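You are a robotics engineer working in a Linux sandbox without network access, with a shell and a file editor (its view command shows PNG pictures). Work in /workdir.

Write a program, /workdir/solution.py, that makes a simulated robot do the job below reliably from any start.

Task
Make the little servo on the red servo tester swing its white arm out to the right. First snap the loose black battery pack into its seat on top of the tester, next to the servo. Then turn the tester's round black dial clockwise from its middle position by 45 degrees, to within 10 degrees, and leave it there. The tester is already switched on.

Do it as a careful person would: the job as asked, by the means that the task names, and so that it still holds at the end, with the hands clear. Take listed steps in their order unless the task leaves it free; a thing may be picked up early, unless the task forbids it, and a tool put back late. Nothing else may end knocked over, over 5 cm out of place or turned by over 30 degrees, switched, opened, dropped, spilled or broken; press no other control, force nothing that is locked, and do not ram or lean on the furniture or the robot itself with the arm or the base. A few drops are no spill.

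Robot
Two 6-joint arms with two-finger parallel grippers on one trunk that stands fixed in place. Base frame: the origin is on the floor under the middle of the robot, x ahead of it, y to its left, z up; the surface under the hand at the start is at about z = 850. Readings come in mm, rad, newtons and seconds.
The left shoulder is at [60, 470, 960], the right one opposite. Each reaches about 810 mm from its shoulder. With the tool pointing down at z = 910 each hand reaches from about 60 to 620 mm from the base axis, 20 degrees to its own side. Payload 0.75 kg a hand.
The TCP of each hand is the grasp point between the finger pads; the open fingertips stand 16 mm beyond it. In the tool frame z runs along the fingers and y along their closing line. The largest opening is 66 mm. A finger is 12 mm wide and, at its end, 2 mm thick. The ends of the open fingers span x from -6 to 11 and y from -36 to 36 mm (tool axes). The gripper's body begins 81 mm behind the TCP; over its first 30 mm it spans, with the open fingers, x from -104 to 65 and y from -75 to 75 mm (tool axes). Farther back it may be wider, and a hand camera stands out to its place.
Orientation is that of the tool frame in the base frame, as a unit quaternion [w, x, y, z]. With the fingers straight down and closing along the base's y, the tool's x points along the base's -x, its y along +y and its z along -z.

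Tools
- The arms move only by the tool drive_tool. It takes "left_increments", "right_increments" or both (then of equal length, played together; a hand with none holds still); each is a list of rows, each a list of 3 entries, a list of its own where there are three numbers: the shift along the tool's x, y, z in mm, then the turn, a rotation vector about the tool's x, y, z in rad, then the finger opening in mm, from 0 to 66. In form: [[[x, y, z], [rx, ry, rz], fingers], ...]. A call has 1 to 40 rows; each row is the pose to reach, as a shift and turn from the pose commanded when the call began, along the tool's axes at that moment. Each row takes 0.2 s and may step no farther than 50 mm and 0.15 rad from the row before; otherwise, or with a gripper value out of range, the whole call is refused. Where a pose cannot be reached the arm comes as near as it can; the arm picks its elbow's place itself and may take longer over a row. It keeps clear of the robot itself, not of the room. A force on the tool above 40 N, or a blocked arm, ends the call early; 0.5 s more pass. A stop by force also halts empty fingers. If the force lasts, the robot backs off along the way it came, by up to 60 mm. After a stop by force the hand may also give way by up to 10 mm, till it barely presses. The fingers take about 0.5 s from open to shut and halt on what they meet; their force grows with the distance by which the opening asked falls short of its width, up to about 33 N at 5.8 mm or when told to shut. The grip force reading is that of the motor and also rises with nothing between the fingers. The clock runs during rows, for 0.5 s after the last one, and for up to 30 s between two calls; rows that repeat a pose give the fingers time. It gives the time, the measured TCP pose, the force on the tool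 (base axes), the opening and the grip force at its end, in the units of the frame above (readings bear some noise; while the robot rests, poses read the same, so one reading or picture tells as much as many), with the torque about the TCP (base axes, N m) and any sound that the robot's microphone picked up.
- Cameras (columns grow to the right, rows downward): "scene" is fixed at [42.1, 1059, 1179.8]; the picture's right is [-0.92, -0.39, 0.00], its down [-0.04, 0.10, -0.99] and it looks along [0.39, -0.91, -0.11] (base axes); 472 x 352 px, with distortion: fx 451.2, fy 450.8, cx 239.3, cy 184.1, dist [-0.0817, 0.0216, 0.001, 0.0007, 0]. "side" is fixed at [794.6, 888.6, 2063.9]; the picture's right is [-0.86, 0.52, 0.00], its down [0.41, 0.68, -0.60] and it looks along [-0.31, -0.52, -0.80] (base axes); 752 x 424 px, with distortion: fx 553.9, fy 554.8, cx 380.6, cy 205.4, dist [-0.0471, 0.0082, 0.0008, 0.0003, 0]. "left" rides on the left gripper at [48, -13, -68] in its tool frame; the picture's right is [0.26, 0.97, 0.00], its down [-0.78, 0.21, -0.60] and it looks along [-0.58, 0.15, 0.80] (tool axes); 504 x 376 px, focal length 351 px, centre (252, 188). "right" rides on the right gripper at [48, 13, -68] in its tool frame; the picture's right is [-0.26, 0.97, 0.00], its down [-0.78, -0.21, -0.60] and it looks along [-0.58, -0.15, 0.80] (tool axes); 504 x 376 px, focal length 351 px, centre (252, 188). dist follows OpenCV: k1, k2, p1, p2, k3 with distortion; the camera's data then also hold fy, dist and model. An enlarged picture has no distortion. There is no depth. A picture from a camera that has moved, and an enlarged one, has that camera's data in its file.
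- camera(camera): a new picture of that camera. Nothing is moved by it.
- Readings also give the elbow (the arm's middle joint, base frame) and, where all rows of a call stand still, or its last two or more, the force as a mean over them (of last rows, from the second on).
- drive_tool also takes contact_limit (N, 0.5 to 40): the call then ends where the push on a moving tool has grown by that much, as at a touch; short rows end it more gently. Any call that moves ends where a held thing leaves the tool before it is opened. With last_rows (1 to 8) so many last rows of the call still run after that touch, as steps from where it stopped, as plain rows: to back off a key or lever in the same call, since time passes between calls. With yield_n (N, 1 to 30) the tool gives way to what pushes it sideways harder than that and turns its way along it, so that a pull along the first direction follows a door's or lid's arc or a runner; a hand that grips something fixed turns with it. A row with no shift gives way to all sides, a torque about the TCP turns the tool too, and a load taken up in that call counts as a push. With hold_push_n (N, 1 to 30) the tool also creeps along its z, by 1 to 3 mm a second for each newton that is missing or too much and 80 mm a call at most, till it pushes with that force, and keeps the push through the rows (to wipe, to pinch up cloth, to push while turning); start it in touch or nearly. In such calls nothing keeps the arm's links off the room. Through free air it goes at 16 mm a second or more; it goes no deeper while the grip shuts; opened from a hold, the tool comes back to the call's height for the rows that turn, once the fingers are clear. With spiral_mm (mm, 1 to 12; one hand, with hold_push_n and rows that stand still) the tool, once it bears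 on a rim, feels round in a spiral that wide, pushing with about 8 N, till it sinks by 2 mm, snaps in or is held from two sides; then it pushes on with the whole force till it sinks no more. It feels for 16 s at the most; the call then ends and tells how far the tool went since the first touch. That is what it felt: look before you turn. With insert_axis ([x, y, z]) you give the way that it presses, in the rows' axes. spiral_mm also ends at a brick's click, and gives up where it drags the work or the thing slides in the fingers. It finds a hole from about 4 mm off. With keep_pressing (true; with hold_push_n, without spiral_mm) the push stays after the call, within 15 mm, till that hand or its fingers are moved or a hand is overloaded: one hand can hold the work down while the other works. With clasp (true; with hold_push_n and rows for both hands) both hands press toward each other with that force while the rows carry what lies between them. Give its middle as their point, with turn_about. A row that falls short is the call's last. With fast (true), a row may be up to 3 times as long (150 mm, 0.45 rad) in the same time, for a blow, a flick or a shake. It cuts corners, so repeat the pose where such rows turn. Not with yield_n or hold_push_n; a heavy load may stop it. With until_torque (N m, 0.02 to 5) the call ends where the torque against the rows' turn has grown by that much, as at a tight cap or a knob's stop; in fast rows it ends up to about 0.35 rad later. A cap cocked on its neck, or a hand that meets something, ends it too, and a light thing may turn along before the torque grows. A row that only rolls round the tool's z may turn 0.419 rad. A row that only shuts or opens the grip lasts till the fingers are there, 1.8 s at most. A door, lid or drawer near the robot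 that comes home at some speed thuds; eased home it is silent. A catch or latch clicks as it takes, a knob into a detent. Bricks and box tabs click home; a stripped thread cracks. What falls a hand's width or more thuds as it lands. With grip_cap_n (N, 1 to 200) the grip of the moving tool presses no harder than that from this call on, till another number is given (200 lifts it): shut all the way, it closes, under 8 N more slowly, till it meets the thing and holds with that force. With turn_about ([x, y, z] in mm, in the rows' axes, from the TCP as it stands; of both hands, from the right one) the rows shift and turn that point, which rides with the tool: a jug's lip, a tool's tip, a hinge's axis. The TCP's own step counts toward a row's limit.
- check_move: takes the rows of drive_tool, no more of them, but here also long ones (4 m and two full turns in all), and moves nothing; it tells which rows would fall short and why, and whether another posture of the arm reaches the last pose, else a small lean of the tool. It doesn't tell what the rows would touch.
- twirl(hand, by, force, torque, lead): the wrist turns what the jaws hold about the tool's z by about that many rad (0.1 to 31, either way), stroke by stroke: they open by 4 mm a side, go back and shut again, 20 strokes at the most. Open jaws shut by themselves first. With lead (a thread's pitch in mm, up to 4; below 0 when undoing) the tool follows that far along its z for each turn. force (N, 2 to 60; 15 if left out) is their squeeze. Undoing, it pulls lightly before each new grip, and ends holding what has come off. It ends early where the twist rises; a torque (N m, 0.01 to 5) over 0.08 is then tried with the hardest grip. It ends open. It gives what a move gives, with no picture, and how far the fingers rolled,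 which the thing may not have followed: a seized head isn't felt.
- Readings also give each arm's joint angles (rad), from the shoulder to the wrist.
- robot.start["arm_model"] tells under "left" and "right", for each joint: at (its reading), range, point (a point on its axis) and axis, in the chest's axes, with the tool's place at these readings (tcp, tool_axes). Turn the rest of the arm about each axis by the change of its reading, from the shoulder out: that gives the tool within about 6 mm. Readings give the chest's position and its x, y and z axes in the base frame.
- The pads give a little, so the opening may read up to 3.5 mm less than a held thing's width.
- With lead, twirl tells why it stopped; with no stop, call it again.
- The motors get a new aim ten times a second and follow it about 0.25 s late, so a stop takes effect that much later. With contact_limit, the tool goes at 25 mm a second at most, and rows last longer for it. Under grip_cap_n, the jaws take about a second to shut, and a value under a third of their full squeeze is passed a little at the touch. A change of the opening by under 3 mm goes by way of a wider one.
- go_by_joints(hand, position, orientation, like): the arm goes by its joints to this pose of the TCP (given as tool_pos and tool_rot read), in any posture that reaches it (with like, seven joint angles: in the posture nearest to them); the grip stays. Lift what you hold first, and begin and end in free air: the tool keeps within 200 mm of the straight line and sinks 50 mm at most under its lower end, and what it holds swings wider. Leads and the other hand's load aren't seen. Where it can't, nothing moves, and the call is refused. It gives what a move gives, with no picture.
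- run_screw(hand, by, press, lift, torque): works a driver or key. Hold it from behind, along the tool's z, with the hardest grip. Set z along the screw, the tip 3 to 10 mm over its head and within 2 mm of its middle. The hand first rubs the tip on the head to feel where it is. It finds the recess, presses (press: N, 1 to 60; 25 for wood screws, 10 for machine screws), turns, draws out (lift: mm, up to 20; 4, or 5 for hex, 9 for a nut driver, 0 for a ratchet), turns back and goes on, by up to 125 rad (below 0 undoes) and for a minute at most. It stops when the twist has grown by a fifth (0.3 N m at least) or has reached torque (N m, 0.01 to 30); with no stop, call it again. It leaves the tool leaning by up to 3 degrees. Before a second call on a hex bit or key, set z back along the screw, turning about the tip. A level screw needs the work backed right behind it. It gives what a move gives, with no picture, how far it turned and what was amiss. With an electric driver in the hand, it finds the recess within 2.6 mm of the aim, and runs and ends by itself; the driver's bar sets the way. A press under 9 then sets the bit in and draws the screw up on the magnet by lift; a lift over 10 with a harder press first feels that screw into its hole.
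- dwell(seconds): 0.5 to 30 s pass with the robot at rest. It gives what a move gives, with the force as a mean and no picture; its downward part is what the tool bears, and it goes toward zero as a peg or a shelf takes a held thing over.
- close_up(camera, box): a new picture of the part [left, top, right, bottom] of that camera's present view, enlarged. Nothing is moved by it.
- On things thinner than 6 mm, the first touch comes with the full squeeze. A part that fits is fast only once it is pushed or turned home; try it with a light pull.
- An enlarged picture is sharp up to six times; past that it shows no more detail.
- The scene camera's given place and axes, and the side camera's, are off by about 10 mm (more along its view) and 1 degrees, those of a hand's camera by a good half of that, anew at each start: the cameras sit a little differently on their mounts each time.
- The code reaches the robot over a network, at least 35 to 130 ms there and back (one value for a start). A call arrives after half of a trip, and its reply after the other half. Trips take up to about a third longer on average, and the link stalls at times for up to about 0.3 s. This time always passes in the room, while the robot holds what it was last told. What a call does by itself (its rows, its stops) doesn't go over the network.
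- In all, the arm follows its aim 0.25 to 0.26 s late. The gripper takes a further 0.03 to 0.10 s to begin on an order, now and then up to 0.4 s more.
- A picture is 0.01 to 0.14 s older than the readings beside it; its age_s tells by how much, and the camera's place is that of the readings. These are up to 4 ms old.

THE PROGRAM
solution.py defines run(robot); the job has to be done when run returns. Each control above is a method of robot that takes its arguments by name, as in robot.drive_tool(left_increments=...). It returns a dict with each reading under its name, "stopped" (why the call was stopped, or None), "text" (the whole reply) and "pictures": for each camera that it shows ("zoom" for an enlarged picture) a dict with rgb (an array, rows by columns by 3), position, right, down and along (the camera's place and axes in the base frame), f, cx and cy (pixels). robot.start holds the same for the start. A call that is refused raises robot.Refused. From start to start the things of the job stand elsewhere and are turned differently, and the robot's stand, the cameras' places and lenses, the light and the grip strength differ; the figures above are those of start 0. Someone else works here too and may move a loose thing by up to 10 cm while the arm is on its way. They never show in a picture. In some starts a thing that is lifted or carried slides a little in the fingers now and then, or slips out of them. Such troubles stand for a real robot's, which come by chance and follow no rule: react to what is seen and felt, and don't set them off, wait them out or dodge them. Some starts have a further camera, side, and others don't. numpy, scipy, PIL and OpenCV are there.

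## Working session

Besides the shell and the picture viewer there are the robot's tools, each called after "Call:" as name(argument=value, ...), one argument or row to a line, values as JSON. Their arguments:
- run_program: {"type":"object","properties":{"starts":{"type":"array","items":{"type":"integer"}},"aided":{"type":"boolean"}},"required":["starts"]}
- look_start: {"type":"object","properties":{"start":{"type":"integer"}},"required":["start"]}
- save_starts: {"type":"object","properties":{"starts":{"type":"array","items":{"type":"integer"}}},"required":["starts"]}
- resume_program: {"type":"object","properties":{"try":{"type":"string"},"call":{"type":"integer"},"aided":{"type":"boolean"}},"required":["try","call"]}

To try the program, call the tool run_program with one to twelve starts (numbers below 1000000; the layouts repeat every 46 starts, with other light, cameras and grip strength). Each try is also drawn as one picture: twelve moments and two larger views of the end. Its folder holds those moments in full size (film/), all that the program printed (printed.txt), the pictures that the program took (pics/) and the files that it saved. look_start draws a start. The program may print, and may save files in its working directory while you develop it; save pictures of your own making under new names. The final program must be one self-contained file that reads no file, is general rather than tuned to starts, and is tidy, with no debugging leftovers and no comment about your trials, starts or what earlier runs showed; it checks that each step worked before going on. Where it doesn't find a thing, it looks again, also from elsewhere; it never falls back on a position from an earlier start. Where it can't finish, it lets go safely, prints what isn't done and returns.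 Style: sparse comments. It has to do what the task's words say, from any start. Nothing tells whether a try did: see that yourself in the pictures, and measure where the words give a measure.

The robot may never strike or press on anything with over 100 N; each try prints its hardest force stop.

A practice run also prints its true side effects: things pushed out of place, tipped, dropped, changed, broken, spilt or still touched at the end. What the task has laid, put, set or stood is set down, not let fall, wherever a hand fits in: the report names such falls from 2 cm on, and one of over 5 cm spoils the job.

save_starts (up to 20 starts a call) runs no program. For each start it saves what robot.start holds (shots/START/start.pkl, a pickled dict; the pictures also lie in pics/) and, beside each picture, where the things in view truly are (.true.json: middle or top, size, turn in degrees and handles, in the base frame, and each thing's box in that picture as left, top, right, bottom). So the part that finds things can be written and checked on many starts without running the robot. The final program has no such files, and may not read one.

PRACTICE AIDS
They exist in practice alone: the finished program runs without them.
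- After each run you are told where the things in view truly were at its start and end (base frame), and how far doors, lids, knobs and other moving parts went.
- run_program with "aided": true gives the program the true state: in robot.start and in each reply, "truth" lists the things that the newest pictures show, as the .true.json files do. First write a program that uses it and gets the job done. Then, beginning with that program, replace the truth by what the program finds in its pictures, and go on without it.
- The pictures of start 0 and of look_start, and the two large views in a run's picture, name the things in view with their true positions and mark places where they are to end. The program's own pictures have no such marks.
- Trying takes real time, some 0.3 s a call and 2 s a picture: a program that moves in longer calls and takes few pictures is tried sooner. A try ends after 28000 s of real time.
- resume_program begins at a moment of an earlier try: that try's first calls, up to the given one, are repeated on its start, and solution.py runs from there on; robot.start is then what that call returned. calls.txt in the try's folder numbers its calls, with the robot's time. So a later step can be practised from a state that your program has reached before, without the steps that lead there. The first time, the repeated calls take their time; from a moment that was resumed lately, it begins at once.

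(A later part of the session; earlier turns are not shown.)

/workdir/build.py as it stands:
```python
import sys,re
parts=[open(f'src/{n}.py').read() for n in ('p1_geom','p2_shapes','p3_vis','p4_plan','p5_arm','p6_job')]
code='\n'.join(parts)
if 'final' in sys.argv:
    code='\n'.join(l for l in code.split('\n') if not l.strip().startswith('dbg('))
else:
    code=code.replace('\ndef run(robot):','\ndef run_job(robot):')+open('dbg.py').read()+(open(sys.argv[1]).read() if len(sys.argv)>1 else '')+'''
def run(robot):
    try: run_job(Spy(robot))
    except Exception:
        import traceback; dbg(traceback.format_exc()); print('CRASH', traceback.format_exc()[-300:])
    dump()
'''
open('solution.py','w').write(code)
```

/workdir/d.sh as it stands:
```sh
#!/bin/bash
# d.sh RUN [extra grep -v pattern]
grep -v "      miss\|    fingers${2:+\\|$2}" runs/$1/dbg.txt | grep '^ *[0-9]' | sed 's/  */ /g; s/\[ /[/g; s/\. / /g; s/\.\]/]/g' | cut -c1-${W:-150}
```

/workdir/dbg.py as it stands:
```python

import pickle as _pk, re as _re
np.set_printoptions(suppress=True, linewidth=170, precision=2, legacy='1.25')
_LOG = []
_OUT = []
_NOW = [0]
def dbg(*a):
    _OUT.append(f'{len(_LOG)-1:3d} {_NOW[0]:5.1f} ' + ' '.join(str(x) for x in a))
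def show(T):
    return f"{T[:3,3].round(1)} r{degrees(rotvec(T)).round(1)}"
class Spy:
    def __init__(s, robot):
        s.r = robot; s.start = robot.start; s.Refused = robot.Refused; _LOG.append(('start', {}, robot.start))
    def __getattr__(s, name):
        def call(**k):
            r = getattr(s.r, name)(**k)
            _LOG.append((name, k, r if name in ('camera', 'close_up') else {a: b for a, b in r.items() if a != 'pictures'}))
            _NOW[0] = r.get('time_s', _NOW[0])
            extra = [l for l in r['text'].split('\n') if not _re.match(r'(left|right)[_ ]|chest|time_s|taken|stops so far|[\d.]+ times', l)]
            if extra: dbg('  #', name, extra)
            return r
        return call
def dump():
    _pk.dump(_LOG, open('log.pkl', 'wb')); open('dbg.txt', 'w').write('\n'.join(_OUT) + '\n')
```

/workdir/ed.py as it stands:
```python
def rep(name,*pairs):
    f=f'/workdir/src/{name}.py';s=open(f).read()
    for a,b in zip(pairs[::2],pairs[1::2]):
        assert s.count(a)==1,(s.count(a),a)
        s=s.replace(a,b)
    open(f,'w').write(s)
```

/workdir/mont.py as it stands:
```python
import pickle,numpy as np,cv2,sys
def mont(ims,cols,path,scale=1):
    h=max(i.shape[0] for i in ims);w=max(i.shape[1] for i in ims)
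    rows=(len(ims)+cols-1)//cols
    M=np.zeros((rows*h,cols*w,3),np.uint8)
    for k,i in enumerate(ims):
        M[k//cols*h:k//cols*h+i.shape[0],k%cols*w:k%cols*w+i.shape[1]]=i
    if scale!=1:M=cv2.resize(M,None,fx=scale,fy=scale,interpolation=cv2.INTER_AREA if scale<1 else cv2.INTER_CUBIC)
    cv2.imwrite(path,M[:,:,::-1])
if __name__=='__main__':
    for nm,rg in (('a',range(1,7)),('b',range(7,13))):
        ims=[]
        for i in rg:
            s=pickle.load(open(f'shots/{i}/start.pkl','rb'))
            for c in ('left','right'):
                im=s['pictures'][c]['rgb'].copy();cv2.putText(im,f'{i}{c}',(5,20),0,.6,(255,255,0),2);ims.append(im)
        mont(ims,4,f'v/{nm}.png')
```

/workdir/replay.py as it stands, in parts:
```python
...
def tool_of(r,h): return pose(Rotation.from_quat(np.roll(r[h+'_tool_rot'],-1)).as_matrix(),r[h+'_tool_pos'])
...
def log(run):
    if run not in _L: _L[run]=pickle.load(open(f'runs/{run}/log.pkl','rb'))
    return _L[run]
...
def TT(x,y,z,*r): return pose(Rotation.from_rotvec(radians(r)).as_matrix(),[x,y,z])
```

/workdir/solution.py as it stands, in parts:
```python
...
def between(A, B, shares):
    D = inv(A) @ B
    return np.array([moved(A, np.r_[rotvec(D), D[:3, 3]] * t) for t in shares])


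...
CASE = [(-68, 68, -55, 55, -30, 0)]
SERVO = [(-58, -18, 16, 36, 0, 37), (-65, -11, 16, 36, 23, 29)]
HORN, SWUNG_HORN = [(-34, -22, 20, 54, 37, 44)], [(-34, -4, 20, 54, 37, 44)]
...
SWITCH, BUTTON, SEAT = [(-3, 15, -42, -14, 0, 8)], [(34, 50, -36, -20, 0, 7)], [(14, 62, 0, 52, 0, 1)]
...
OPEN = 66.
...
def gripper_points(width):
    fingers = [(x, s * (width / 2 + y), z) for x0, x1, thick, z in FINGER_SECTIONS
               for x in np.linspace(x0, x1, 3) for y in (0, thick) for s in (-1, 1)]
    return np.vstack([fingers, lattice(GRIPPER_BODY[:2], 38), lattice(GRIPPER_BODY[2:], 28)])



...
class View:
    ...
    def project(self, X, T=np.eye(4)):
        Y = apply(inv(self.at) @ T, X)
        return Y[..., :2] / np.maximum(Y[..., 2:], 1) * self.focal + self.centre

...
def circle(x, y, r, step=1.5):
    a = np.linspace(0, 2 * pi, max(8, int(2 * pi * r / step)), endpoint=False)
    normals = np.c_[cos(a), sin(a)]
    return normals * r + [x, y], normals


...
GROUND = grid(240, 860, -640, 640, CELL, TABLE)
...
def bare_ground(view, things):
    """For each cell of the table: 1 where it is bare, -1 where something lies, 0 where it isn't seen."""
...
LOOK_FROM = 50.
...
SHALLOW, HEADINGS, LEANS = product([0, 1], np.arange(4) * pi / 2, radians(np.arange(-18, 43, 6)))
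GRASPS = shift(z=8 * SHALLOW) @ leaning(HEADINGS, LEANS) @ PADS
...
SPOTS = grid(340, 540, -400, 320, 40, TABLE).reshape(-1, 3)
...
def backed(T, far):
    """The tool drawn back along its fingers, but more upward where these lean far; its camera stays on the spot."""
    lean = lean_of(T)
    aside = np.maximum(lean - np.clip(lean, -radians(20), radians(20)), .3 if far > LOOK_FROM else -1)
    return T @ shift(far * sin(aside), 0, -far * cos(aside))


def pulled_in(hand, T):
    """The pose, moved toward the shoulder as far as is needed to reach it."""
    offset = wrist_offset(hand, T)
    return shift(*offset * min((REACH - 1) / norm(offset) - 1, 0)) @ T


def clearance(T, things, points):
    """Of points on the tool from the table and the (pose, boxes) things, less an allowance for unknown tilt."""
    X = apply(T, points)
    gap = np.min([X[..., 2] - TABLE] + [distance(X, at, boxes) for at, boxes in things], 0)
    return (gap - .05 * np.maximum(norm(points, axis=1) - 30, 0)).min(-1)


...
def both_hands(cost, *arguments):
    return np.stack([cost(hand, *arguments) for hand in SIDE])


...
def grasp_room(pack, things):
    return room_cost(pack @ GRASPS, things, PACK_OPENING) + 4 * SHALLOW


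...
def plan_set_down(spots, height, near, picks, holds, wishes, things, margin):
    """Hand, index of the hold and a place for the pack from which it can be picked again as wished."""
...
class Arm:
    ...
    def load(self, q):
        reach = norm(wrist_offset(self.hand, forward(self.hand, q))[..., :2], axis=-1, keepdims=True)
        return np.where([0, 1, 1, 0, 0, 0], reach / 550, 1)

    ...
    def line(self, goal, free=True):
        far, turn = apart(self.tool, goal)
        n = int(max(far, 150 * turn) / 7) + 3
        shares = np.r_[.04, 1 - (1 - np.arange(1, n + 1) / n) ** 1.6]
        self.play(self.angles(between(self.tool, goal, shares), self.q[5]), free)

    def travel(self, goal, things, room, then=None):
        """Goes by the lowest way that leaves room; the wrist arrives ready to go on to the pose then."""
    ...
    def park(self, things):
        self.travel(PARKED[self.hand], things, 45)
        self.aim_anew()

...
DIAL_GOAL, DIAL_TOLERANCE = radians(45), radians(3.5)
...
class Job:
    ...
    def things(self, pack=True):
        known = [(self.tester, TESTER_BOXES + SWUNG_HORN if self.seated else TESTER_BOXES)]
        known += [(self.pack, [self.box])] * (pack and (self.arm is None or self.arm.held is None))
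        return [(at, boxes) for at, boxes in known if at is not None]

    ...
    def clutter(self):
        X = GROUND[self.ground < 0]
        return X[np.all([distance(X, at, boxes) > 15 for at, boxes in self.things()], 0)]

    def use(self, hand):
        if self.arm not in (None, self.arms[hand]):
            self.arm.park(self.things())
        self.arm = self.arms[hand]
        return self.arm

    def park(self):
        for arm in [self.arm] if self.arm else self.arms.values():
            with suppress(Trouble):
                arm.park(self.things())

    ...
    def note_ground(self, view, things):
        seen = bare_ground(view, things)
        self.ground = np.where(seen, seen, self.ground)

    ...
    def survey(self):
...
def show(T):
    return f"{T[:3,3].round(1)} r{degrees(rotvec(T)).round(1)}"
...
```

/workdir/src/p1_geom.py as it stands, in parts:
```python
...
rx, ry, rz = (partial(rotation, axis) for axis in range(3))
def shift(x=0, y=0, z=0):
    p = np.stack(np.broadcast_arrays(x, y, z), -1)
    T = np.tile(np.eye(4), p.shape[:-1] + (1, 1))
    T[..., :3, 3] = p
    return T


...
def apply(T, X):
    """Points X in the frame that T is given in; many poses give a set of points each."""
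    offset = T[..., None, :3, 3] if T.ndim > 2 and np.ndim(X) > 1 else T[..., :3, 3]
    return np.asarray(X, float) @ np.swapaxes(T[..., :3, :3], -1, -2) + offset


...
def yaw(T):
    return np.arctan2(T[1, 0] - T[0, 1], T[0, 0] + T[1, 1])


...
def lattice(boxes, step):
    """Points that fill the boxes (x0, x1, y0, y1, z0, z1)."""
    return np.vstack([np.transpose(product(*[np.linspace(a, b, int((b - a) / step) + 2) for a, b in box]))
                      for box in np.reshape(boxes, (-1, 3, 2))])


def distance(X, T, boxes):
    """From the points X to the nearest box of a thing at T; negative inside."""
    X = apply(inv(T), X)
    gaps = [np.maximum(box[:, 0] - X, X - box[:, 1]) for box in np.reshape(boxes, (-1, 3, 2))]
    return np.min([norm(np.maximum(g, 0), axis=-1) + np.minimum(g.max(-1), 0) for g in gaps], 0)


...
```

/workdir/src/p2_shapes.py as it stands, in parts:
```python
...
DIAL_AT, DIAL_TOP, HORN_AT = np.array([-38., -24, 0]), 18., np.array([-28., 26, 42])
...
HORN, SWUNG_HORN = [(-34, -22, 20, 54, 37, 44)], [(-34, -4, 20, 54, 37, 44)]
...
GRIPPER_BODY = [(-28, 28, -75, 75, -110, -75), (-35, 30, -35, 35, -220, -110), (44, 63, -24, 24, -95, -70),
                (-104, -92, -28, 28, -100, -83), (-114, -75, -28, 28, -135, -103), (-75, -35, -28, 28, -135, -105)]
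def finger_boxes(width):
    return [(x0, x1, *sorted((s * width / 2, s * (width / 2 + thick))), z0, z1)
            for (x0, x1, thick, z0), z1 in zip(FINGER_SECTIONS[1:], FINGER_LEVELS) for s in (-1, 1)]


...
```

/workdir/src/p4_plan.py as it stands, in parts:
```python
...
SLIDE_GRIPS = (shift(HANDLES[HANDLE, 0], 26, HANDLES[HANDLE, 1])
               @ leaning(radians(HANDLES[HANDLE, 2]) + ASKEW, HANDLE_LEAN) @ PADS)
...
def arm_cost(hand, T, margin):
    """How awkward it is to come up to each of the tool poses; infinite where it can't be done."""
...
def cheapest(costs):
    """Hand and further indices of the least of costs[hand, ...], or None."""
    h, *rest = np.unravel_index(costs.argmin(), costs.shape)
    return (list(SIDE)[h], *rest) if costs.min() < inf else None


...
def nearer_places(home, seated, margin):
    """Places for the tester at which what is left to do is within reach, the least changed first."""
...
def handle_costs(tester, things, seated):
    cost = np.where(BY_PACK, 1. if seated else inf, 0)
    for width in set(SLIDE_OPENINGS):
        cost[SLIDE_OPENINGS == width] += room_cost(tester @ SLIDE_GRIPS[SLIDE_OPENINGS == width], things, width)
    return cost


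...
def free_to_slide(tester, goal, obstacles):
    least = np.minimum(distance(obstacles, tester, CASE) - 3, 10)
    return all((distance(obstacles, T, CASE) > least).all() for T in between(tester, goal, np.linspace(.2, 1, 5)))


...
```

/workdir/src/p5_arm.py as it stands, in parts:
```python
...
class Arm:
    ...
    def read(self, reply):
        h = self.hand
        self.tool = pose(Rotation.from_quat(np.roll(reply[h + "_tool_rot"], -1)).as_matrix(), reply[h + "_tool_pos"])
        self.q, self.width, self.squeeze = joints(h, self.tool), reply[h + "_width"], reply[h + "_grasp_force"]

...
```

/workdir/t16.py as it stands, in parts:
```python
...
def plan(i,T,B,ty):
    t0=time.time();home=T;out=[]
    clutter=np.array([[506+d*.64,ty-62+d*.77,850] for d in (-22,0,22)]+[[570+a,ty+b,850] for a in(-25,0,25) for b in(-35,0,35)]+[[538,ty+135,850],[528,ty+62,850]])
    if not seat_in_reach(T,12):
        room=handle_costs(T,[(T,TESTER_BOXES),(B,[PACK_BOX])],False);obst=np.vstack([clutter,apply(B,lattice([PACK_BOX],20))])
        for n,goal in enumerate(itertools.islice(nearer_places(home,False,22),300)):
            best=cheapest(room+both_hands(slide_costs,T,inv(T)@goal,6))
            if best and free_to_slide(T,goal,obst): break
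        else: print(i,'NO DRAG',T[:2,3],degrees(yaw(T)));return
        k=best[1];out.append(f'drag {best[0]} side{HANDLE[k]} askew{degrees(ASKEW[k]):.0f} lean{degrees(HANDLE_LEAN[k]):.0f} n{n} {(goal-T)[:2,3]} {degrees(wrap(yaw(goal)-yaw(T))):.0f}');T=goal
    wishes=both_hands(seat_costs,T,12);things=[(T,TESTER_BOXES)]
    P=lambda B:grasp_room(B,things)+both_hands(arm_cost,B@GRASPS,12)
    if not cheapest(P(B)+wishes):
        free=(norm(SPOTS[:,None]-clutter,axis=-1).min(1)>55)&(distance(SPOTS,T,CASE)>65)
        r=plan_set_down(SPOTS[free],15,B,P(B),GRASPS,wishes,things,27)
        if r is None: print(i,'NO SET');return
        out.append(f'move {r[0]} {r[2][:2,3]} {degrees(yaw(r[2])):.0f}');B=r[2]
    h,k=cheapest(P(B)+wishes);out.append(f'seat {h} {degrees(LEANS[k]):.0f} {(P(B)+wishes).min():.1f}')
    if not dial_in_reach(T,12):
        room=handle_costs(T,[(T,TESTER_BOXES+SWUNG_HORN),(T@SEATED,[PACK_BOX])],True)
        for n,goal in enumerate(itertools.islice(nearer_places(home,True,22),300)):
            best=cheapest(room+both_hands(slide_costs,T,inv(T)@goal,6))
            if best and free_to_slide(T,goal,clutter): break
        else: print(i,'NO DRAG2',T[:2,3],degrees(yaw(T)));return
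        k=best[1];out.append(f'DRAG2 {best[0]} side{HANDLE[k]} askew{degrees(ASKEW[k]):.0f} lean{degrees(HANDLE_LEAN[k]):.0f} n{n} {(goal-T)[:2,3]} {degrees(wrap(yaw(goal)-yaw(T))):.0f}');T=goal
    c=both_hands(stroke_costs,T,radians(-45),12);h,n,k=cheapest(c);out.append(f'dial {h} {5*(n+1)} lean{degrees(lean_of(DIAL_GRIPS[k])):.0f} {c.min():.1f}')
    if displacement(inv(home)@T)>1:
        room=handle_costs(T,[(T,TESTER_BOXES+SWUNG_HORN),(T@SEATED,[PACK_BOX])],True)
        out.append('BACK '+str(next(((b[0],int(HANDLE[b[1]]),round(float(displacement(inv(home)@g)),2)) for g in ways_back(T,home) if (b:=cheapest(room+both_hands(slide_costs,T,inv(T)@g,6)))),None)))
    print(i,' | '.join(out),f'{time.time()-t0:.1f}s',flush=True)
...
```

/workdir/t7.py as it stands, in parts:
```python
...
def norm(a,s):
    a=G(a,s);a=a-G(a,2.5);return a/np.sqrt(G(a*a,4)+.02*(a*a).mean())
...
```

```bash
cd /workdir; W=150 ./d.sh 023_start13 "    tester\|    label\|None\|boxes\|mark" | cut -c1-135; W=150 ./d.sh 023_start34 "    tester\|    label\|None\|boxes\|mark" | head -12
```

```text
 8 23.3 tester at [628.4 142.8 880 ] r[0 -0 120.3]
 11 28.8 pack at [451.6 17.7 865 ] r[-0 -0 -96] up
 11 28.8 MOVE PACK left 18 [460 40 865] r[-0 -0 -165] False
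 15 47.5 close left 80 18 0.1 jump [8.4 -5.2 -5.9] r[-1 -2.5 11.7] q [0.98 0.67 0.97 -0.34 1.23 -2.19]
 17 50.0 close left 30 18 0.0 jump [-3.9 3.9 0.3] r[-5.2 -0.4 0.5] q [1.01 0.76 1.01 -0.36 1.18 -1.92]
 20 55.5 gripped 43.4 32.7 off [-0.3 -0.1 -0.5] r[-0.2 -0.1 -0.1]
 22 57.3 held moved [-0.6 2.6 -18 ] r[2.4 0.4 1.1]
 25 70.4 held moved [0 2.7 -3.9] r[7.9 -0.2 -0.4]
 27 75.8 set down [0.4 -1.8 -1.8] r[-0.5 -0.2 -0.6]
 33 84.8 tester at [608.8 150.2 880 ] r[-0 -0 128.2]
 36 89.7 pack at [448.1 26.4 865 ] r[-0 -0 -165.2] up
 36 89.7 SEAT ('left', 29) 0.1
 38 93.4 close left 80 29 0.1 jump [6.3 3.7 0.2] r[7.1 1.9 2.3] q [0.47 0.53 1.13 0.19 1.11 2.66]
 40 96.1 close left 40 29 0.1 jump [-1.1 -6.2 2.7] r[-0.8 -1 0.4] q [0.42 0.53 1.28 0.35 0.99 2.59]
 42 98.5 close left 15 29 0.1 jump [0.2 -1.6 0.4] r[-0.6 0.3 0.2] q [0.44 0.59 1.24 0.32 0.98 2.61]
 46 111.7 close left 80 29 0.1 jump [-7.4 -11.9 -8.2] r[3.5 -2.2 0.9] q [1.01 0.78 0.78 -0.4 1.46 -1.85]
 48 114.5 close left 30 29 0.0 jump [-6.6 -3 2.3] r[-4.4 -1.4 1.5] q [0.97 0.72 1.08 -0.37 1.18 -1.77]
 51 119.2 gripped 47.5 33.2 off [0.3 0.1 -0.2] r[-0 -0.3 0 ]
 53 121.0 held moved [-1.5 0.2 2.8] r[2.3 -2.5 0.1]
 56 135.0 held moved [-2.3 -0.5 -11.2] r[-3.5 -5.4 1 ]
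 56 135.0 past the pack [0.4 0.1 -0 ] r[0 0 0.2] 0.79 31
 59 142.1 peck [0 0] [0.7 0.7 3.9] r[-0.1 -0.4 -0 ] -> [0.7 1.4 3.2] r[-0.1 -0.4 -0.3] False
 61 144.1 held moved [0.1 -0 0.1] r[-0.2 0.2 0.1]
 61 144.1 past the pack [-0.5 0.8 0 ] r[0 -0 -0.1] 0.71 27
 64 150.9 # drive_tool ['heard: snap']
 64 150.9 peck [-1.2 -0.8] [-2.4 -1 5.2] r[-0.3 0.1 -0.3] -> [-2.4 -1.9 4.2] r[-0.3 0.1 -0.3] True
 70 159.5 tester at [612.9 153.2 880 ] r[0 -0 128.5]
 71 159.5 in seat [-0.1 0.2 -4.2] r[-3 2.2 0 ]
 72 159.5 dial 0.0
 72 159.5 DIAL ('left', 4, 466) -45
 74 163.7 close left 80 466 4.9 jump [3.6 9 3.2] r[6.2 1.2 1.9] q [0.44 0.61 1.12 0.3 0.72 2.7 ]
 76 166.3 close left 32 466 4.4 jump [-0.2 -4.6 1.4] r[-0.1 -0 0.1] q [0.43 0.69 1.11 0.43 0.68 2.68]
 77 166.3 dial -0.2
 80 172.7 gripped dial 23.2 9.7 off [0.9 -2.3 0.5] r[0.2 -0 -0 ]
 81 176.6 turned -38 -> 36.8
 87 185.9 tester at [610 151.4 880 ] r[0 0 127.1]
 88 185.9 in seat [-0.6 -0.3 -1.7] r[-2.5 1.5 -0.1]
 89 185.9 dial 33.2
 89 185.9 DIAL ('left', 2, 465) -12
 91 190.7 close left 80 465 1.6 jump [2.5 7.4 3.3] r[6.7 0.9 2.6] q [0.45 0.69 0.94 0.22 0.93 2.77]
 93 193.0 close left 32 465 1.7 jump [-0.2 -4.9 2.1] r[-0.8 0.2 0.1] q [0.43 0.77 0.93 0.33 0.88 2.78]
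 94 193.0 dial 34.8
 97 199.4 gripped dial 23.5 9.7 off [-1.1 -1.7 1.3] r[0.3 -0.1 0.1]
 98 201.0 turned -10 -> 44.8
104 210.0 tester at [610.6 149.3 880 ] r[-0 -0 126.5]
105 210.0 in seat [-0.6 0.2 -2.7] r[-2.6 1.7 -0.3]
106 210.0 dial 39.8
106 210.0 DIAL ('left', 1, 454) -5
108 214.5 close left 80 454 1.1 jump [2.5 5.8 4.7] r[6 1.7 2.4] q [0.41 0.65 1.06 0.41 0.8 2.52]
110 216.8 close left 32 454 1.2 jump [0.1 -4.8 1.4] r[-0.2 -0.2 0.1] q [0.4 0.73 1.06 0.52 0.73 2.5 ]
111 216.8 dial 40.7
114 222.9 gripped dial 23.2 9.8 off [0.7 -2.6 0.7] r[0.5 0 0.4]
115 224.6 turned -4 -> 44.9
121 233.3 tester at [613.3 151.8 880 ] r[0 0 127]
122 233.3 in seat [-0.8 -0.5 -2.2] r[-3.5 2.5 0 ]
123 233.3 dial 40.9
123 233.3 DIAL ('left', 0, 454) -4
125 237.2 close left 80 454 0.9 jump [2.2 9.7 4.6] r[6.1 1.6 1.8] q [0.41 0.65 1.05 0.39 0.8 2.52]
127 240.0 close left 32 454 0.9 jump [0.4 -5 2.4] r[0.3 -0.2 -0 ] q [0.4 0.72 1.07 0.53 0.74 2.5 ]
128 240.0 dial 39.3
131 246.3 gripped dial 23.5 9.9 off [-0.6 -0.6 1.2] r[0.2 -0.1 -0.1]
132 247.5 turned -6 -> 44.8
138 256.7 tester at [611.6 150.3 880 ] r[0 0 126]
139 256.7 in seat [-1 -0.4 -2.5] r[-3.2 2.5 0 ]
140 256.7 dial 43.4
 8 22.5 tester at [613.1 -17.2 880 ] r[0 0 -36.8]
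 11 30.5 pack at [502.8 -209.9 865 ] r[0 0 -88] up
 11 30.5 TROUBLE no way to move the pack
 13 44.1 tester at [612.4 -16.4 880 ] r[0 0 -36.7]
 16 48.8 pack at [502.8 -209.9 865 ] r[0 0 -87.8] up
 16 48.8 TROUBLE no way to move the pack
 18 63.2 tester at [611.8 -16.9 880 ] r[-0 -0 -36.7]
 21 68.2 pack at [503.1 -210 865 ] r[0 0 -87.8] up
 21 68.2 TROUBLE no way to move the pack
 23 83.5 tester at [612.2 -16 880 ] r[-0 -0 -36.8]
 26 89.0 pack at [502.8 -210.1 865 ] r[0 0 -87.8] up
 26 89.0 TROUBLE no way to move the pack
```

View /workdir/runs/023_start13/film.png

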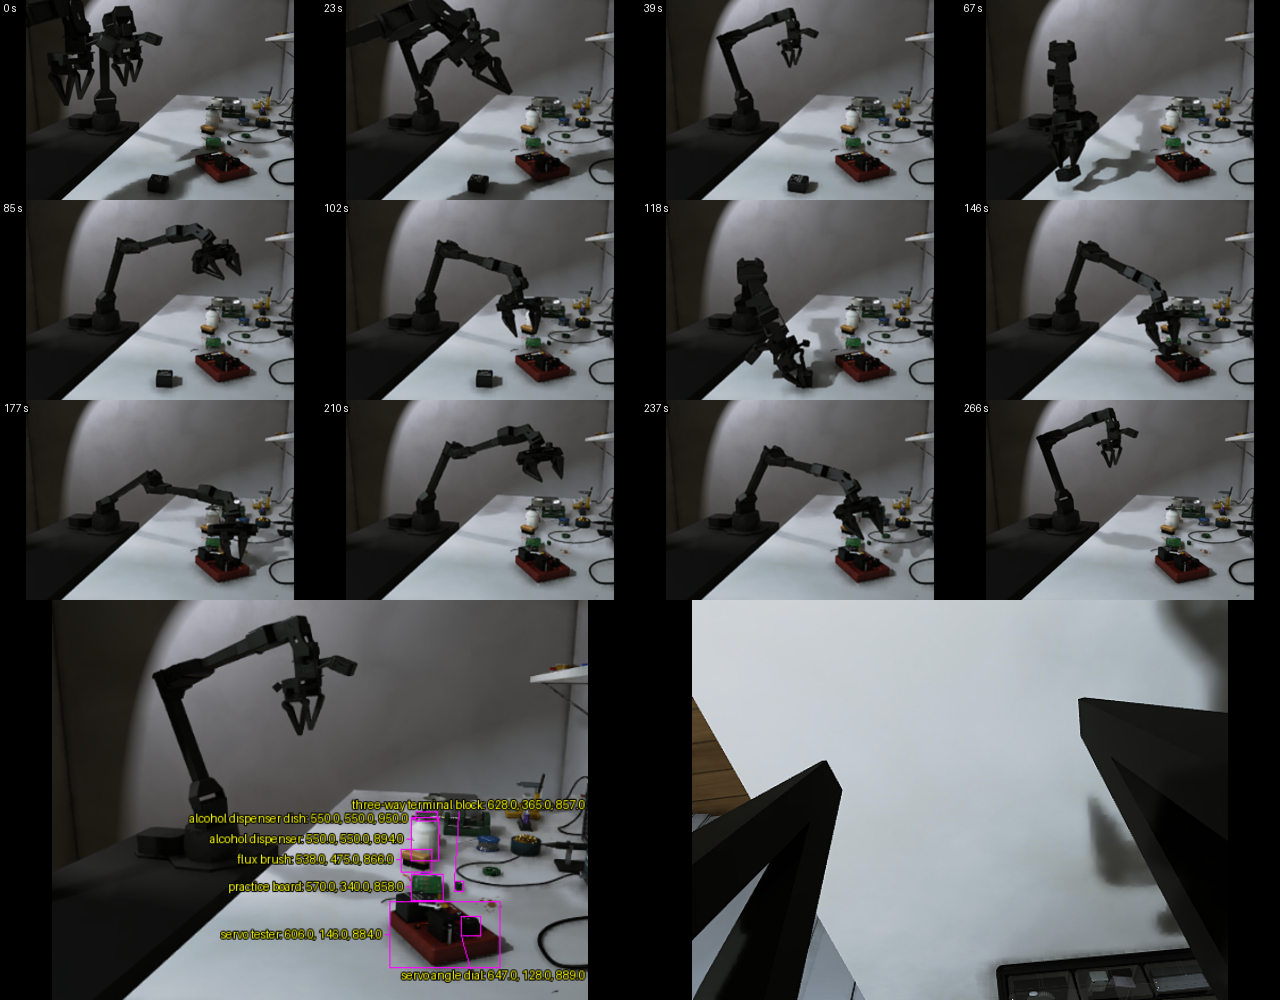

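```bash
cd /workdir; cat > t34.py <<'E'
exec(open('replay.py').read())
import re
def parse(m):
    x=[float(s) for s in re.findall(r'-?[0-9.]+',m)];return TT(*x[:6])
def dense(w): return np.vstack([lattice(finger_boxes(w),3),lattice(GRIPPER_BODY,8)])
for run in sys.argv[1:]:
    L=log(run);lines=open(f'runs/{run}/dbg.txt').read().split('\n');T=None;out=[];ang=0
    ev={}
    for l in lines:
        if l[:3].strip().isdigit(): ev.setdefault(int(l[:3]),[]).append(l)
    for k,(c,a,r) in enumerate(L):
        for l in ev.get(k,[]):
            if m:=re.search(r'     tester (\[.*)',l): T=parse(m[1])
            if m:=re.search(r'turned .* -> (.*)',l): ang=float(m[1])
        if c=='drive_tool' and T is not None:
            h='left' if 'left_increments' in a else 'right'
            P=dense(r[h+'_width']);X=apply(tool_of(r,h),P)
            H=T@shift(*HORN_AT[:2])@rz(-radians(ang))@shift(*-HORN_AT[:2])
            d=distance(X,H,HORN)
            if d.min()<7: out.append(f'{k}:{d.min():.1f}@{P[d.argmin()].round().astype(int)}')
    print(run,*out)
E
python3 t34.py $(ls runs | grep "^023\|^021\|^019")
```

```text
019_start2
019_start20 55:6.2@[ -7  57 -35] 90:1.4@[-22 -27 -30] 91:1.7@[-27 -17 -35] 92:2.8@[-27  11 -35] 93:2.5@[-27  11 -35] 94:3.0@[-27  19 -35] 107:4.5@[-27 -19 -35] 108:0.8@[-27 -12 -35] 109:4.5@[-27 -12 -35] 110:4.2@[-27 -12 -35]
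019_start35 64:4.5@[ -7  57 -35] 92:0.2@[-7 41  8] 96:0.8@[ -2  41 -24] 109:0.0@[-7 41  5] 113:0.4@[  4  41 -24] 114:5.9@[  4  34 -24]
019_start6
019_start7
019_start8 15:5.0@[ 13 -25   8] 16:3.5@[ 15 -10   3] 47:4.2@[-27 -24 -45] 48:2.0@[-27 -24 -47]
021_start11
021_start12 18:6.6@[ 13 -25  10] 19:3.2@[ 13 -11  10]
021_start13
021_start15 18:5.8@[ 15 -25   3] 19:3.7@[ 15 -10   3] 35:6.7@[-27 -33 -37] 52:6.5@[-27 -23 -45] 53:3.7@[-27 -23 -47] 55:3.5@[-27 -23 -47] 56:4.5@[-27 -30 -47] 86:2.7@[ 18 -37 -14] 90:6.3@[ 18 -37 -14]
021_start16 60:5.9@[ -8  55 -24]
021_start18
021_start8 17:5.9@[ 15 -25   3] 18:4.8@[ 15 -10   3] 49:4.4@[-27 -23 -47] 50:2.6@[-27 -23 -47] 51:2.6@[-27 -23 -47] 52:2.8@[-27 -30 -47]
021_start9 35:4.0@[-27 -24 -47] 36:4.7@[-27 -24 -47] 37:4.6@[-27 -24 -47] 38:4.9@[-27 -30 -47]
023_start13 75:-0.0@[-7 41 10] 78:5.2@[-10  30   3] 79:2.8@[  1  41 -24] 92:-0.7@[-7 41 10] 96:1.9@[  4  41 -24] 97:6.5@[  4  34 -24] 100:5.1@[  7  41 -24] 109:0.9@[-4 41 10] 113:4.5@[  6  37 -16] 117:6.5@[ 10  41 -24] 126:0.2@[-1 41 10] 129:6.9@[ 1 30  3] 130:3.4@[  6  37 -16] 134:4.9@[  9  37 -14]
023_start23
023_start25
023_start26 70:6.2@[ -5  52 -24]
023_start27
023_start28 19:6.5@[11 27 16] 20:6.7@[11 27 16]
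023_start29 70:5.1@[ 1 40 10] 89:3.8@[ 8 38 16] 93:5.0@[ 15  37 -16] 97:4.6@[ 21  37 -14]
023_start30
023_start31
023_start32 19:5.2@[ 15 -28   3] 20:3.2@[ 15 -10   3] 51:3.8@[-27 -29 -47] 52:3.4@[-27 -29 -47] 57:5.2@[-27 -26 -47] 58:5.2@[-27 -23 -47] 59:6.1@[-27 -30 -47]
023_start33
023_start34
```

```bash
cd /workdir; cat > fake.py <<'E'
import pickle
class Fake:
    class Refused(Exception): pass
    def __init__(s,run,upto=10**9):
        s.L=pickle.load(open(f'runs/{run}/log.pkl','rb'));s.k=0;s.start=s.L[0][2];s.upto=upto
    def __getattr__(s,name):
        def call(**k):
            s.k+=1
            if s.k>s.upto or s.k>=len(s.L): raise StopIteration
            assert s.L[s.k][0]==name,(s.k,name,s.L[s.k][0])
            return s.L[s.k][2]
        return call
E
cat > t35.py <<'E'
from solution import *
from fake import Fake
j=Job(Fake('023_start34'));j.park();j.survey()
print(show(j.tester),show(j.pack))
for m in (0,12):
    w=both_hands(seat_costs,j.tester,m);p=grasp_room(j.pack,j.things(False))+both_hands(arm_cost,j.pack@GRASPS,m)
    for n,c in (('wish',w),('pick',p)):
        print(m,n,[(h,int(degrees(HEADINGS[k])),int(round(degrees(LEANS[k]))),int(SHALLOW[k]),round(c[h,k],1)) for h,k in zip(*np.where(c<inf))][:14])
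free = norm(SPOTS[:, None] - j.clutter(), axis=-1).min(1, initial=inf) > 55
free &= distance(SPOTS, j.tester, CASE) > 65
print(free.reshape(-1,6).T*1)
print(plan_set_down(SPOTS,15,j.pack,p,GRASPS,w,j.things(False),15))
E
python3 t35.py; python3 t16.py 34
```

```text
[613.1 -17.2 880. ] r[  0.    0.  -36.8] [ 502.8 -209.9  865. ] r[  0.   0. -88.]
0 wish []
0 pick [(1, 0, -18, 0, 1.0), (1, 0, -12, 0, 0.9), (1, 0, -6, 0, 0.7), (1, 0, 0, 0, 0.6), (1, 0, 6, 0, 0.4), (1, 0, 12, 0, 0.3), (1, 0, 18, 0, 0.5), (1, 0, 24, 0, 1.4), (1, 0, 30, 0, 2.3), (1, 90, -18, 0, 3.5), (1, 90, -12, 0, 1.6), (1, 90, -6, 0, 0.7), (1, 90, 0, 0, 0.6), (1, 90, 6, 0, 0.4)]
12 wish []
12 pick [(1, 0, -18, 0, 1.0), (1, 0, -12, 0, 0.9), (1, 0, -6, 0, 0.7), (1, 0, 0, 0, 0.6), (1, 0, 6, 0, 0.4), (1, 0, 12, 0, 0.3), (1, 0, 18, 0, 0.5), (1, 0, 24, 0, 1.4), (1, 90, -12, 0, 1.6), (1, 90, -6, 0, 0.7), (1, 90, 0, 0, 0.6), (1, 90, 6, 0, 0.4), (1, 90, 12, 0, 0.3), (1, 90, 18, 0, 0.1)]
[[1 1 1 1 1 1 1 1 1 1 1 1 1 1 1 1 1 1 1]
 [1 1 1 1 1 1 1 1 1 1 1 1 1 1 1 1 1 1 1]
 [1 1 1 1 1 1 1 1 1 1 1 1 1 1 1 1 1 1 1]
 [1 1 1 1 1 1 1 1 1 1 1 1 1 1 1 1 1 1 1]
 [1 1 1 1 1 0 0 1 0 0 0 0 0 1 1 1 1 1 1]
 [1 1 1 1 1 0 0 0 0 0 0 0 0 0 0 0 0 0 0]]
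None
34 drag left side0 askew15 lean42 n0 [-30. -20.] -6 | seat right 42 2.5 | dial right 45 lean42 1.7 0.7s
```

```bash
cd /workdir; cat >> t35.py <<'E'
C=j.clutter();C=C[distance(C,j.tester,CASE)<70];print(len(C),apply(inv(j.tester),C)[:,:2].round()[::4].tolist())
room=handle_costs(j.tester,j.things(),False);obst=np.vstack([j.clutter(),apply(j.pack,lattice([j.box],20))])
n=0
for goal in itertools.islice(nearer_places(j.tester,False,22),300):
    best=cheapest(room+both_hands(slide_costs,j.tester,inv(j.tester)@goal,6));n+=1
    if n<6 or n%50==0: print(n,(goal-j.tester)[:2,3],degrees(yaw(inv(j.tester)@goal)).round(),best,free_to_slide(j.tester,goal,obst))
print(n)
for m in (0,3,6): print(m,(room+both_hands(lambda h:arm_cost(h,j.tester@SLIDE_GRIPS,m))).min(1))
E
python3 t35.py | tail -16
```

```text
126 [[56.0, -77.0], [54.0, -73.0], [42.0, -72.0], [-106.0, 32.0], [-102.0, 40.0], [-103.0, 49.0], [-99.0, 57.0], [-49.0, 104.0], [-52.0, 108.0], [-80.0, 92.0], [-67.0, 101.0], [-54.0, 111.0], [-38.0, 123.0], [-76.0, 100.0], [-63.0, 109.0], [-50.0, 119.0], [-85.0, 98.0], [-72.0, 108.0], [-59.0, 117.0], [-94.0, 96.0], [-81.0, 106.0], [-68.0, 116.0], [-96.0, 100.0], [-83.0, 109.0], [-70.0, 119.0], [-95.0, 105.0], [-82.0, 115.0], [-69.0, 124.0], [-91.0, 113.0], [-78.0, 123.0], [-93.0, 116.0], [-102.0, 115.0]]
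1 [-20. -30.] -12.0 ('left', 53) False
2 [-40. -10.] -6.0 ('left', 53) False
3 [-20. -20.] -24.0 ('left', 30) False
4 [-10. -30.] -24.0 ('left', 30) False
5 [-30. -10.] -24.0 ('left', 29) False
50 [-50.  10.] -24.0 ('left', 29) False
100 [  0. -40.] -36.0 None False
150 [ 10. -60.] -36.0 ('right', 167) False
200 [-70. -20.] -0.0 ('left', 45) False
250 [-30. -50.] -42.0 ('right', 167) False
300 [ 20. -70.] -30.0 ('right', 167) False
300
0 [0.52 1.58]
3 [0.52 1.58]
6 [0.52 1.58]
```

```bash
cd /workdir; cat > t36.py <<'E'
from solution import *
from fake import Fake
from mont import mont
import sys
views=[]
ng=Job.note_ground
def spy(s,view,things): views.append((view,bare_ground(view,things)));ng(s,view,things)
Job.note_ground=spy
j=Job(Fake(sys.argv[1]));j.park();j.survey()
ims=[]
for v,g in views:
    im=np.uint8(np.clip(255*(v.rgb/255)**.6,0,255));ims.append(im.copy())
    for p in v.project(GROUND[g<0]): cv2.circle(im,tuple(int(c) for c in p),1,(255,0,255),-1)
    ims.append(im)
mont(ims,2,'v/a.png',1)
E
python3 t36.py 023_start34
```

```text
(no output)
```

View /workdir/v/a.png

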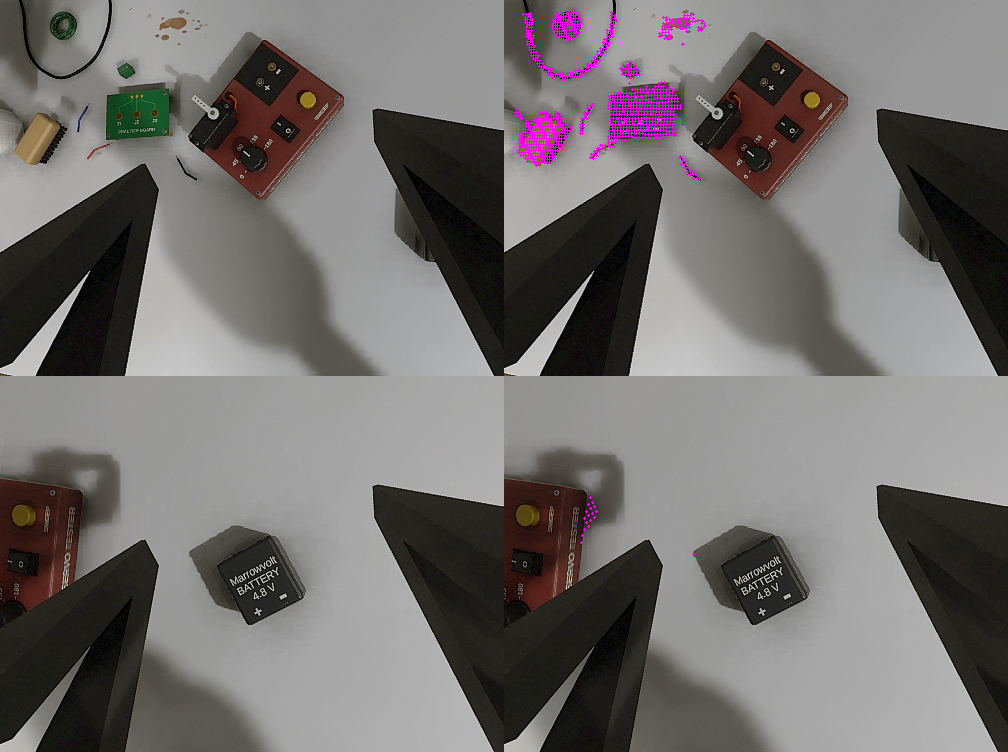

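```bash
cd /workdir; python3 - <<'E'
from ed import rep
rep('p2_shapes','HORN, SWUNG_HORN = [(-34, -22, 20, 54, 37, 44)], [(-34, -4, 20, 54, 37, 44)]',
 'HORN, SWUNG_HORN = [(-37, -19, 17, 57, 36, 47)], [(-37, -1, 17, 57, 36, 47)]  # with room to spare')
rep('p4_plan','''def free_to_slide(tester, goal, obstacles):
    least = np.minimum(distance(obstacles, tester, CASE) - 3, 10)
    return all((distance(obstacles, T, CASE) > least).all() for T in between(tester, goal, np.linspace(.2, 1, 5)))
''','''def in_the_way(obstacles, tester, goal):
    least = np.minimum(distance(obstacles, tester, CASE) - 3, 10)
    return np.any([distance(obstacles, T, CASE) < least for T in between(tester, goal, np.linspace(.2, 1, 5))], 0)
''','(-48, 29, 0, 50)','(-51, 29, 0, 50)')
rep('p6_job','if best and free_to_slide(self.tester, goal, obstacles):','if best and in_the_way(obstacles, self.tester, goal).sum() < (1 if self.margin else 30):',
'''        self.note_ground(view, self.things())
        dbg("  pack at"''','''        self.note_ground(view, self.things() + [(self.tester, [(-90, 90, -77, 77, -30, 15)])])
        dbg("  pack at"''',
'''        arm, k = self.use(hand), None
        for far in distances:
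''','''        arm, k, things, known = self.use(hand), None, self.things(), at
        for far in distances:
''','''            k = cost.argmin()
            arm.travel(''','''            k = cost.argmin()
            far = next((more for more in range(far, 80, 4) if clearance(
                backed(known @ grips[k], more), things, gripper_points(OPEN)) > far / 5), 80)
            arm.travel(''',
'radians(45), radians(3.5)','radians(45), radians(5)',
'''        part = np.clip((self.dial or 0) - DIAL_GOAL, -part, part)
''','''        part = np.clip((self.dial or 0) - DIAL_GOAL, -part, part) + DIAL_PLAY * np.sign(angle)
''','DIAL_GOAL, DIAL_TOLERANCE = radians(45), radians(5)','DIAL_GOAL, DIAL_TOLERANCE, DIAL_PLAY = radians([45, 5, 1.5])')
rep('p5_arm','self.line(pulled_in(self.hand, backed(self.tool, LOOK_FROM)))','self.line(pulled_in(self.hand, shift(z=12) @ backed(self.tool, LOOK_FROM)))')
E
sed -i 's/free_to_slide(T,goal,obst)/not in_the_way(obst,T,goal).any()/; s/free_to_slide(T,goal,clutter)/not in_the_way(clutter,T,goal).any()/' t16.py
cp solution.py /tmp/sol_old.py; python3 build.py; python3 t16.py > /tmp/new.txt; cut -c1-210 /tmp/new.txt
```

```text
0 drag left side0 askew0 lean30 n0 [-10.   0.] -12 | seat right 42 1.9 | dial right 45 lean36 1.0 0.6s
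1 drag left side0 askew7 lean42 n0 [-60.  20.] -42 | seat left 42 1.6 | dial left 45 lean30 0.4 | BACK ('left', 0, 0.0) 1.0s
2 seat left 36 0.7 | dial left 45 lean36 1.7 0.2s
3 seat right 24 0.1 | dial right 45 lean-18 2.3 0.2s
4 drag left side2 askew-7 lean48 n1 [-40.  30.] -24 | move right [460. -80.] -120 | seat left 42 1.4 | dial left 45 lean42 1.2 | BACK ('left', 2, 0.15) 2.3s
5 seat right 36 1.4 | dial right 45 lean30 0.2 0.2s
6 seat right 42 1.3 | dial left 45 lean36 1.1 0.2s
7 seat right 36 0.7 | dial left 45 lean36 1.7 0.2s
8 drag right side0 askew0 lean36 n0 [-30. -20.] -18 | seat right 42 2.2 | dial right 45 lean24 0.1 0.6s
9 drag left side0 askew0 lean24 n6 [-10.  10.] 24 | move right [420. -80.] 0 | seat left 42 2.4 | dial left 20 lean42 5.3 1.9s
10 move right [420. -40.] 150 | seat left 24 0.9 | dial left 15 lean48 7.0 0.8s
11 move left [460. 120.] -135 | seat left 24 0.1 | dial left 35 lean48 3.2 1.2s
12 drag right side0 askew0 lean24 n0 [-40.  40.] 18 | move right [ 340. -160.] 0 | seat left 42 2.7 | dial right 30 lean42 3.2 | BACK ('right', 0, 0.0) 2.8s
13 move left [420.   0.] 165 | seat left 24 0.1 | DRAG2 left side5 askew0 lean24 n0 [-10.   0.] 6 | dial left 20 lean42 5.2 1.8s
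14 drag right side2 askew30 lean54 n0 [0. 0.] -6 | seat right 42 1.6 | dial right 30 lean48 4.2 0.7s
15 drag right side0 askew0 lean30 n0 [-30.  30.] 0 | move right [ 340. -160.] 0 | seat left 42 2.4 | dial right 25 lean42 4.6 3.1s
16 move right [ 460. -160.] 45 | seat right 30 0.4 | DRAG2 left side5 askew0 lean24 n0 [-10.  10.] 6 | dial left 20 lean42 5.4 2.7s
17 drag left side0 askew0 lean24 n0 [-30.   0.] 24 | seat left 30 9.9 | dial left 20 lean42 5.3 0.7s
18 seat right 24 0.1 | DRAG2 right side5 askew0 lean24 n0 [-10.  10.] 6 | dial left 25 lean48 4.8 0.8s
19 seat right 30 0.6 | dial right 45 lean36 1.3 0.2s
20 move right [ 460. -160.] -150 | seat right 30 1.2 | DRAG2 left side5 askew-7 lean54 n0 [-60. -30.] -36 | dial right 25 lean18 4.0 | BACK ('left', 5, 0.23) 9.3s
21 drag left side0 askew0 lean36 n0 [-10. -20.] -12 | seat right 42 2.5 | dial right 40 lean48 2.9 0.5s
22 drag left side2 askew0 lean42 n0 [-20.  20.] -12 | move right [460. -80.] -120 | seat left 42 1.5 | dial left 45 lean30 0.4 1.4s
23 move left [420.   0.] 180 | seat left 24 0.4 | dial left 25 lean48 5.0 0.8s
24 seat right 24 0.1 | dial left 45 lean36 1.6 0.2s
25 seat right 30 1.6 | dial right 45 lean30 0.4 0.2s
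26 move right [380. -80.] 60 | seat left 24 0.6 | dial right 45 lean30 0.6 1.6s
27 drag right side0 askew7 lean24 n0 [-10. -10.] 6 | move right [ 420. -200.] -30 | seat right 24 1.0 | dial right 45 lean24 0.1 1.7s
28 drag right side2 askew0 lean48 n0 [-30. -10.] -18 | seat right 42 2.0 | dial right 45 lean30 0.6 0.6s
29 move left [460.   0.] 180 | seat left 30 1.6 | dial left 30 lean42 4.0 0.7s
30 seat right 24 0.1 | dial right 40 lean48 3.0 0.2s
31 seat right 24 0.1 | dial left 45 lean30 0.5 0.2s
32 drag left side0 askew0 lean24 n0 [-30.  40.] -30 | seat left 42 1.6 | dial left 45 lean24 0.1 | BACK ('left', 0, 0.0) 1.2s
33 seat right 42 1.4 | dial right 45 lean30 0.2 0.2s
34 drag left side0 askew15 lean42 n0 [-30. -20.] -6 | seat right 42 2.5 | dial right 45 lean42 1.7 0.7s
35 move right [460.   0.] 0 | seat left 24 0.1 | DRAG2 left side5 askew0 lean54 n0 [-50.  30.] 30 | dial left 20 lean36 5.2 | BACK ('left', 5, 0.0) 7.7s
```

```bash
cd /workdir; python3 - <<'E'
from ed import rep
rep('p2_shapes','HORN, SWUNG_HORN = [(-37, -19, 17, 57, 36, 47)], [(-37, -1, 17, 57, 36, 47)]  # with room to spare',
 '''# The horn is given room to spare, since only the servo may move it.
HORN, SWUNG_HORN = [(-36, -20, 22, 54, 38, 45), (-32, -24, 18, 57, 38, 45)], [(-24, -2, 27, 56, 38, 45)]''')
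rep('p4_plan','CASE + SERVO + SWUNG_HORN + SWITCH','CASE + SERVO + HORN + SWUNG_HORN + SWITCH')
E
python3 build.py; python3 t16.py > /tmp/new.txt; cp solution.py /tmp/sol_new.py; cp /tmp/sol_old.py solution.py; sed 's/not in_the_way(obst,T,goal).any()/free_to_slide(T,goal,obst)/; s/not in_the_way(clutter,T,goal).any()/free_to_slide(T,goal,clutter)/' t16.py > t16o.py; python3 t16o.py > /tmp/old.txt; cp /tmp/sol_new.py solution.py; diff <(sed 's/ [0-9.]*s$//' /tmp/old.txt) <(sed 's/ [0-9.]*s$//' /tmp/new.txt) | grep '^[<>]' | sort -k2,2n -s | cut -c1-190
```

```text
< 1 drag left side0 askew30 lean36 n0 [-40.  30.] 30 | seat left 36 3.1 | dial left 45 lean30 1.2 | BACK ('left', 0, 0.0)
> 1 drag left side0 askew7 lean42 n0 [-60.  20.] -42 | seat left 42 1.6 | dial left 45 lean30 0.4 | BACK ('left', 0, 0.0)
< 4 drag left side2 askew-7 lean48 n1 [-40.  30.] -24 | move right [460. -80.] -120 | seat left 42 1.4 | dial left 45 lean42 1.2 | BACK ('left', 2, 0.15)
> 4 drag left side2 askew-7 lean48 n1 [-40.  30.] -24 | move right [460. -80.] -120 | seat left 42 1.4 | dial left 45 lean42 1.2 | BACK ('left', 2, 0.0)
< 8 drag right side0 askew0 lean30 n0 [-20. -20.] 12 | seat right 36 2.1 | dial right 45 lean24 0.2
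> 8 drag right side0 askew0 lean36 n0 [-30. -20.] -18 | seat right 42 2.2 | dial right 45 lean24 0.1
< 9 move right [460. -80.] -75 | seat left 36 2.1 | dial left 45 lean36 1.7
> 9 drag left side0 askew0 lean24 n0 [-20.   0.] 0 | move right [420. -80.] -75 | seat left 30 1.2 | dial left 45 lean30 1.3
< 12 drag right side0 askew7 lean30 n0 [-30. -20.] 6 | seat right 36 2.6 | dial right 45 lean36 1.0
> 12 drag right side0 askew0 lean24 n0 [-50. -20.] 12 | seat right 30 1.5 | dial right 45 lean36 0.8 | BACK ('right', 0, 0.0)
< 13 move left [420.   0.] 180 | seat left 24 0.1 | dial left 25 lean42 5.4
> 13 move left [420.   0.] 180 | seat left 24 0.1 | dial left 20 lean42 6.3
< 15 drag right side0 askew0 lean30 n0 [-30. -20.] -12 | seat right 36 2.5 | dial right 45 lean36 1.8
> 15 drag right side0 askew0 lean30 n0 [-30.  30.] 0 | move right [ 340. -160.] 0 | seat left 42 1.7 | dial right 25 lean42 4.6
< 16 move right [ 460. -160.] 45 | seat right 30 0.4 | dial left 20 lean42 6.6
> 16 move right [ 460. -160.] 45 | seat right 30 0.4 | dial left 15 lean42 8.1
< 17 seat left 36 3.1 | dial left 45 lean42 2.4
> 17 drag left side0 askew0 lean24 n0 [-30.  10.] 0 | seat left 30 1.0 | dial left 45 lean36 1.0
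< 20 move right [ 460. -160.] 180 | seat right 30 1.2 | DRAG2 left side5 askew-7 lean54 n0 [-50. -20.] -30 | dial right 30 lean24 4.1 | BACK ('left', 5, 0.0)
> 20 move right [ 460. -160.] 180 | seat right 30 1.2 | DRAG2 right side1 askew-30 lean36 n0 [-50. -20.] -30 | dial right 25 lean24 4.4 | BACK ('right', 1, 0.0)
< 21 drag left side0 askew0 lean42 n0 [-10. -20.] -12 | seat right 42 2.5 | dial right 40 lean48 2.9
> 21 drag left side0 askew0 lean36 n0 [-10. -20.] -12 | seat right 42 2.5 | dial right 40 lean48 2.9
< 23 move left [420.   0.] 165 | seat left 24 0.4 | dial left 25 lean48 5.0
> 23 move left [420.   0.] 180 | seat left 24 0.4 | dial left 25 lean48 5.0
< 32 drag left side0 askew0 lean24 n0 [-20.   0.] 6 | seat left 36 2.8 | dial left 45 lean30 0.5
> 32 drag left side0 askew0 lean24 n0 [-40.  10.] 6 | seat left 30 1.7 | dial left 45 lean24 0.2
< 35 move right [460.   0.] 0 | seat left 24 0.1 | DRAG2 left side5 askew0 lean54 n0 [-30.  20.] 24 | dial left 20 lean42 6.7
> 35 move right [460.   0.] 0 | seat left 24 0.1 | DRAG2 left side5 askew0 lean54 n0 [-40.  30.] -6 | dial left 20 lean24 5.6 | BACK ('left', 5, 0.0)
```

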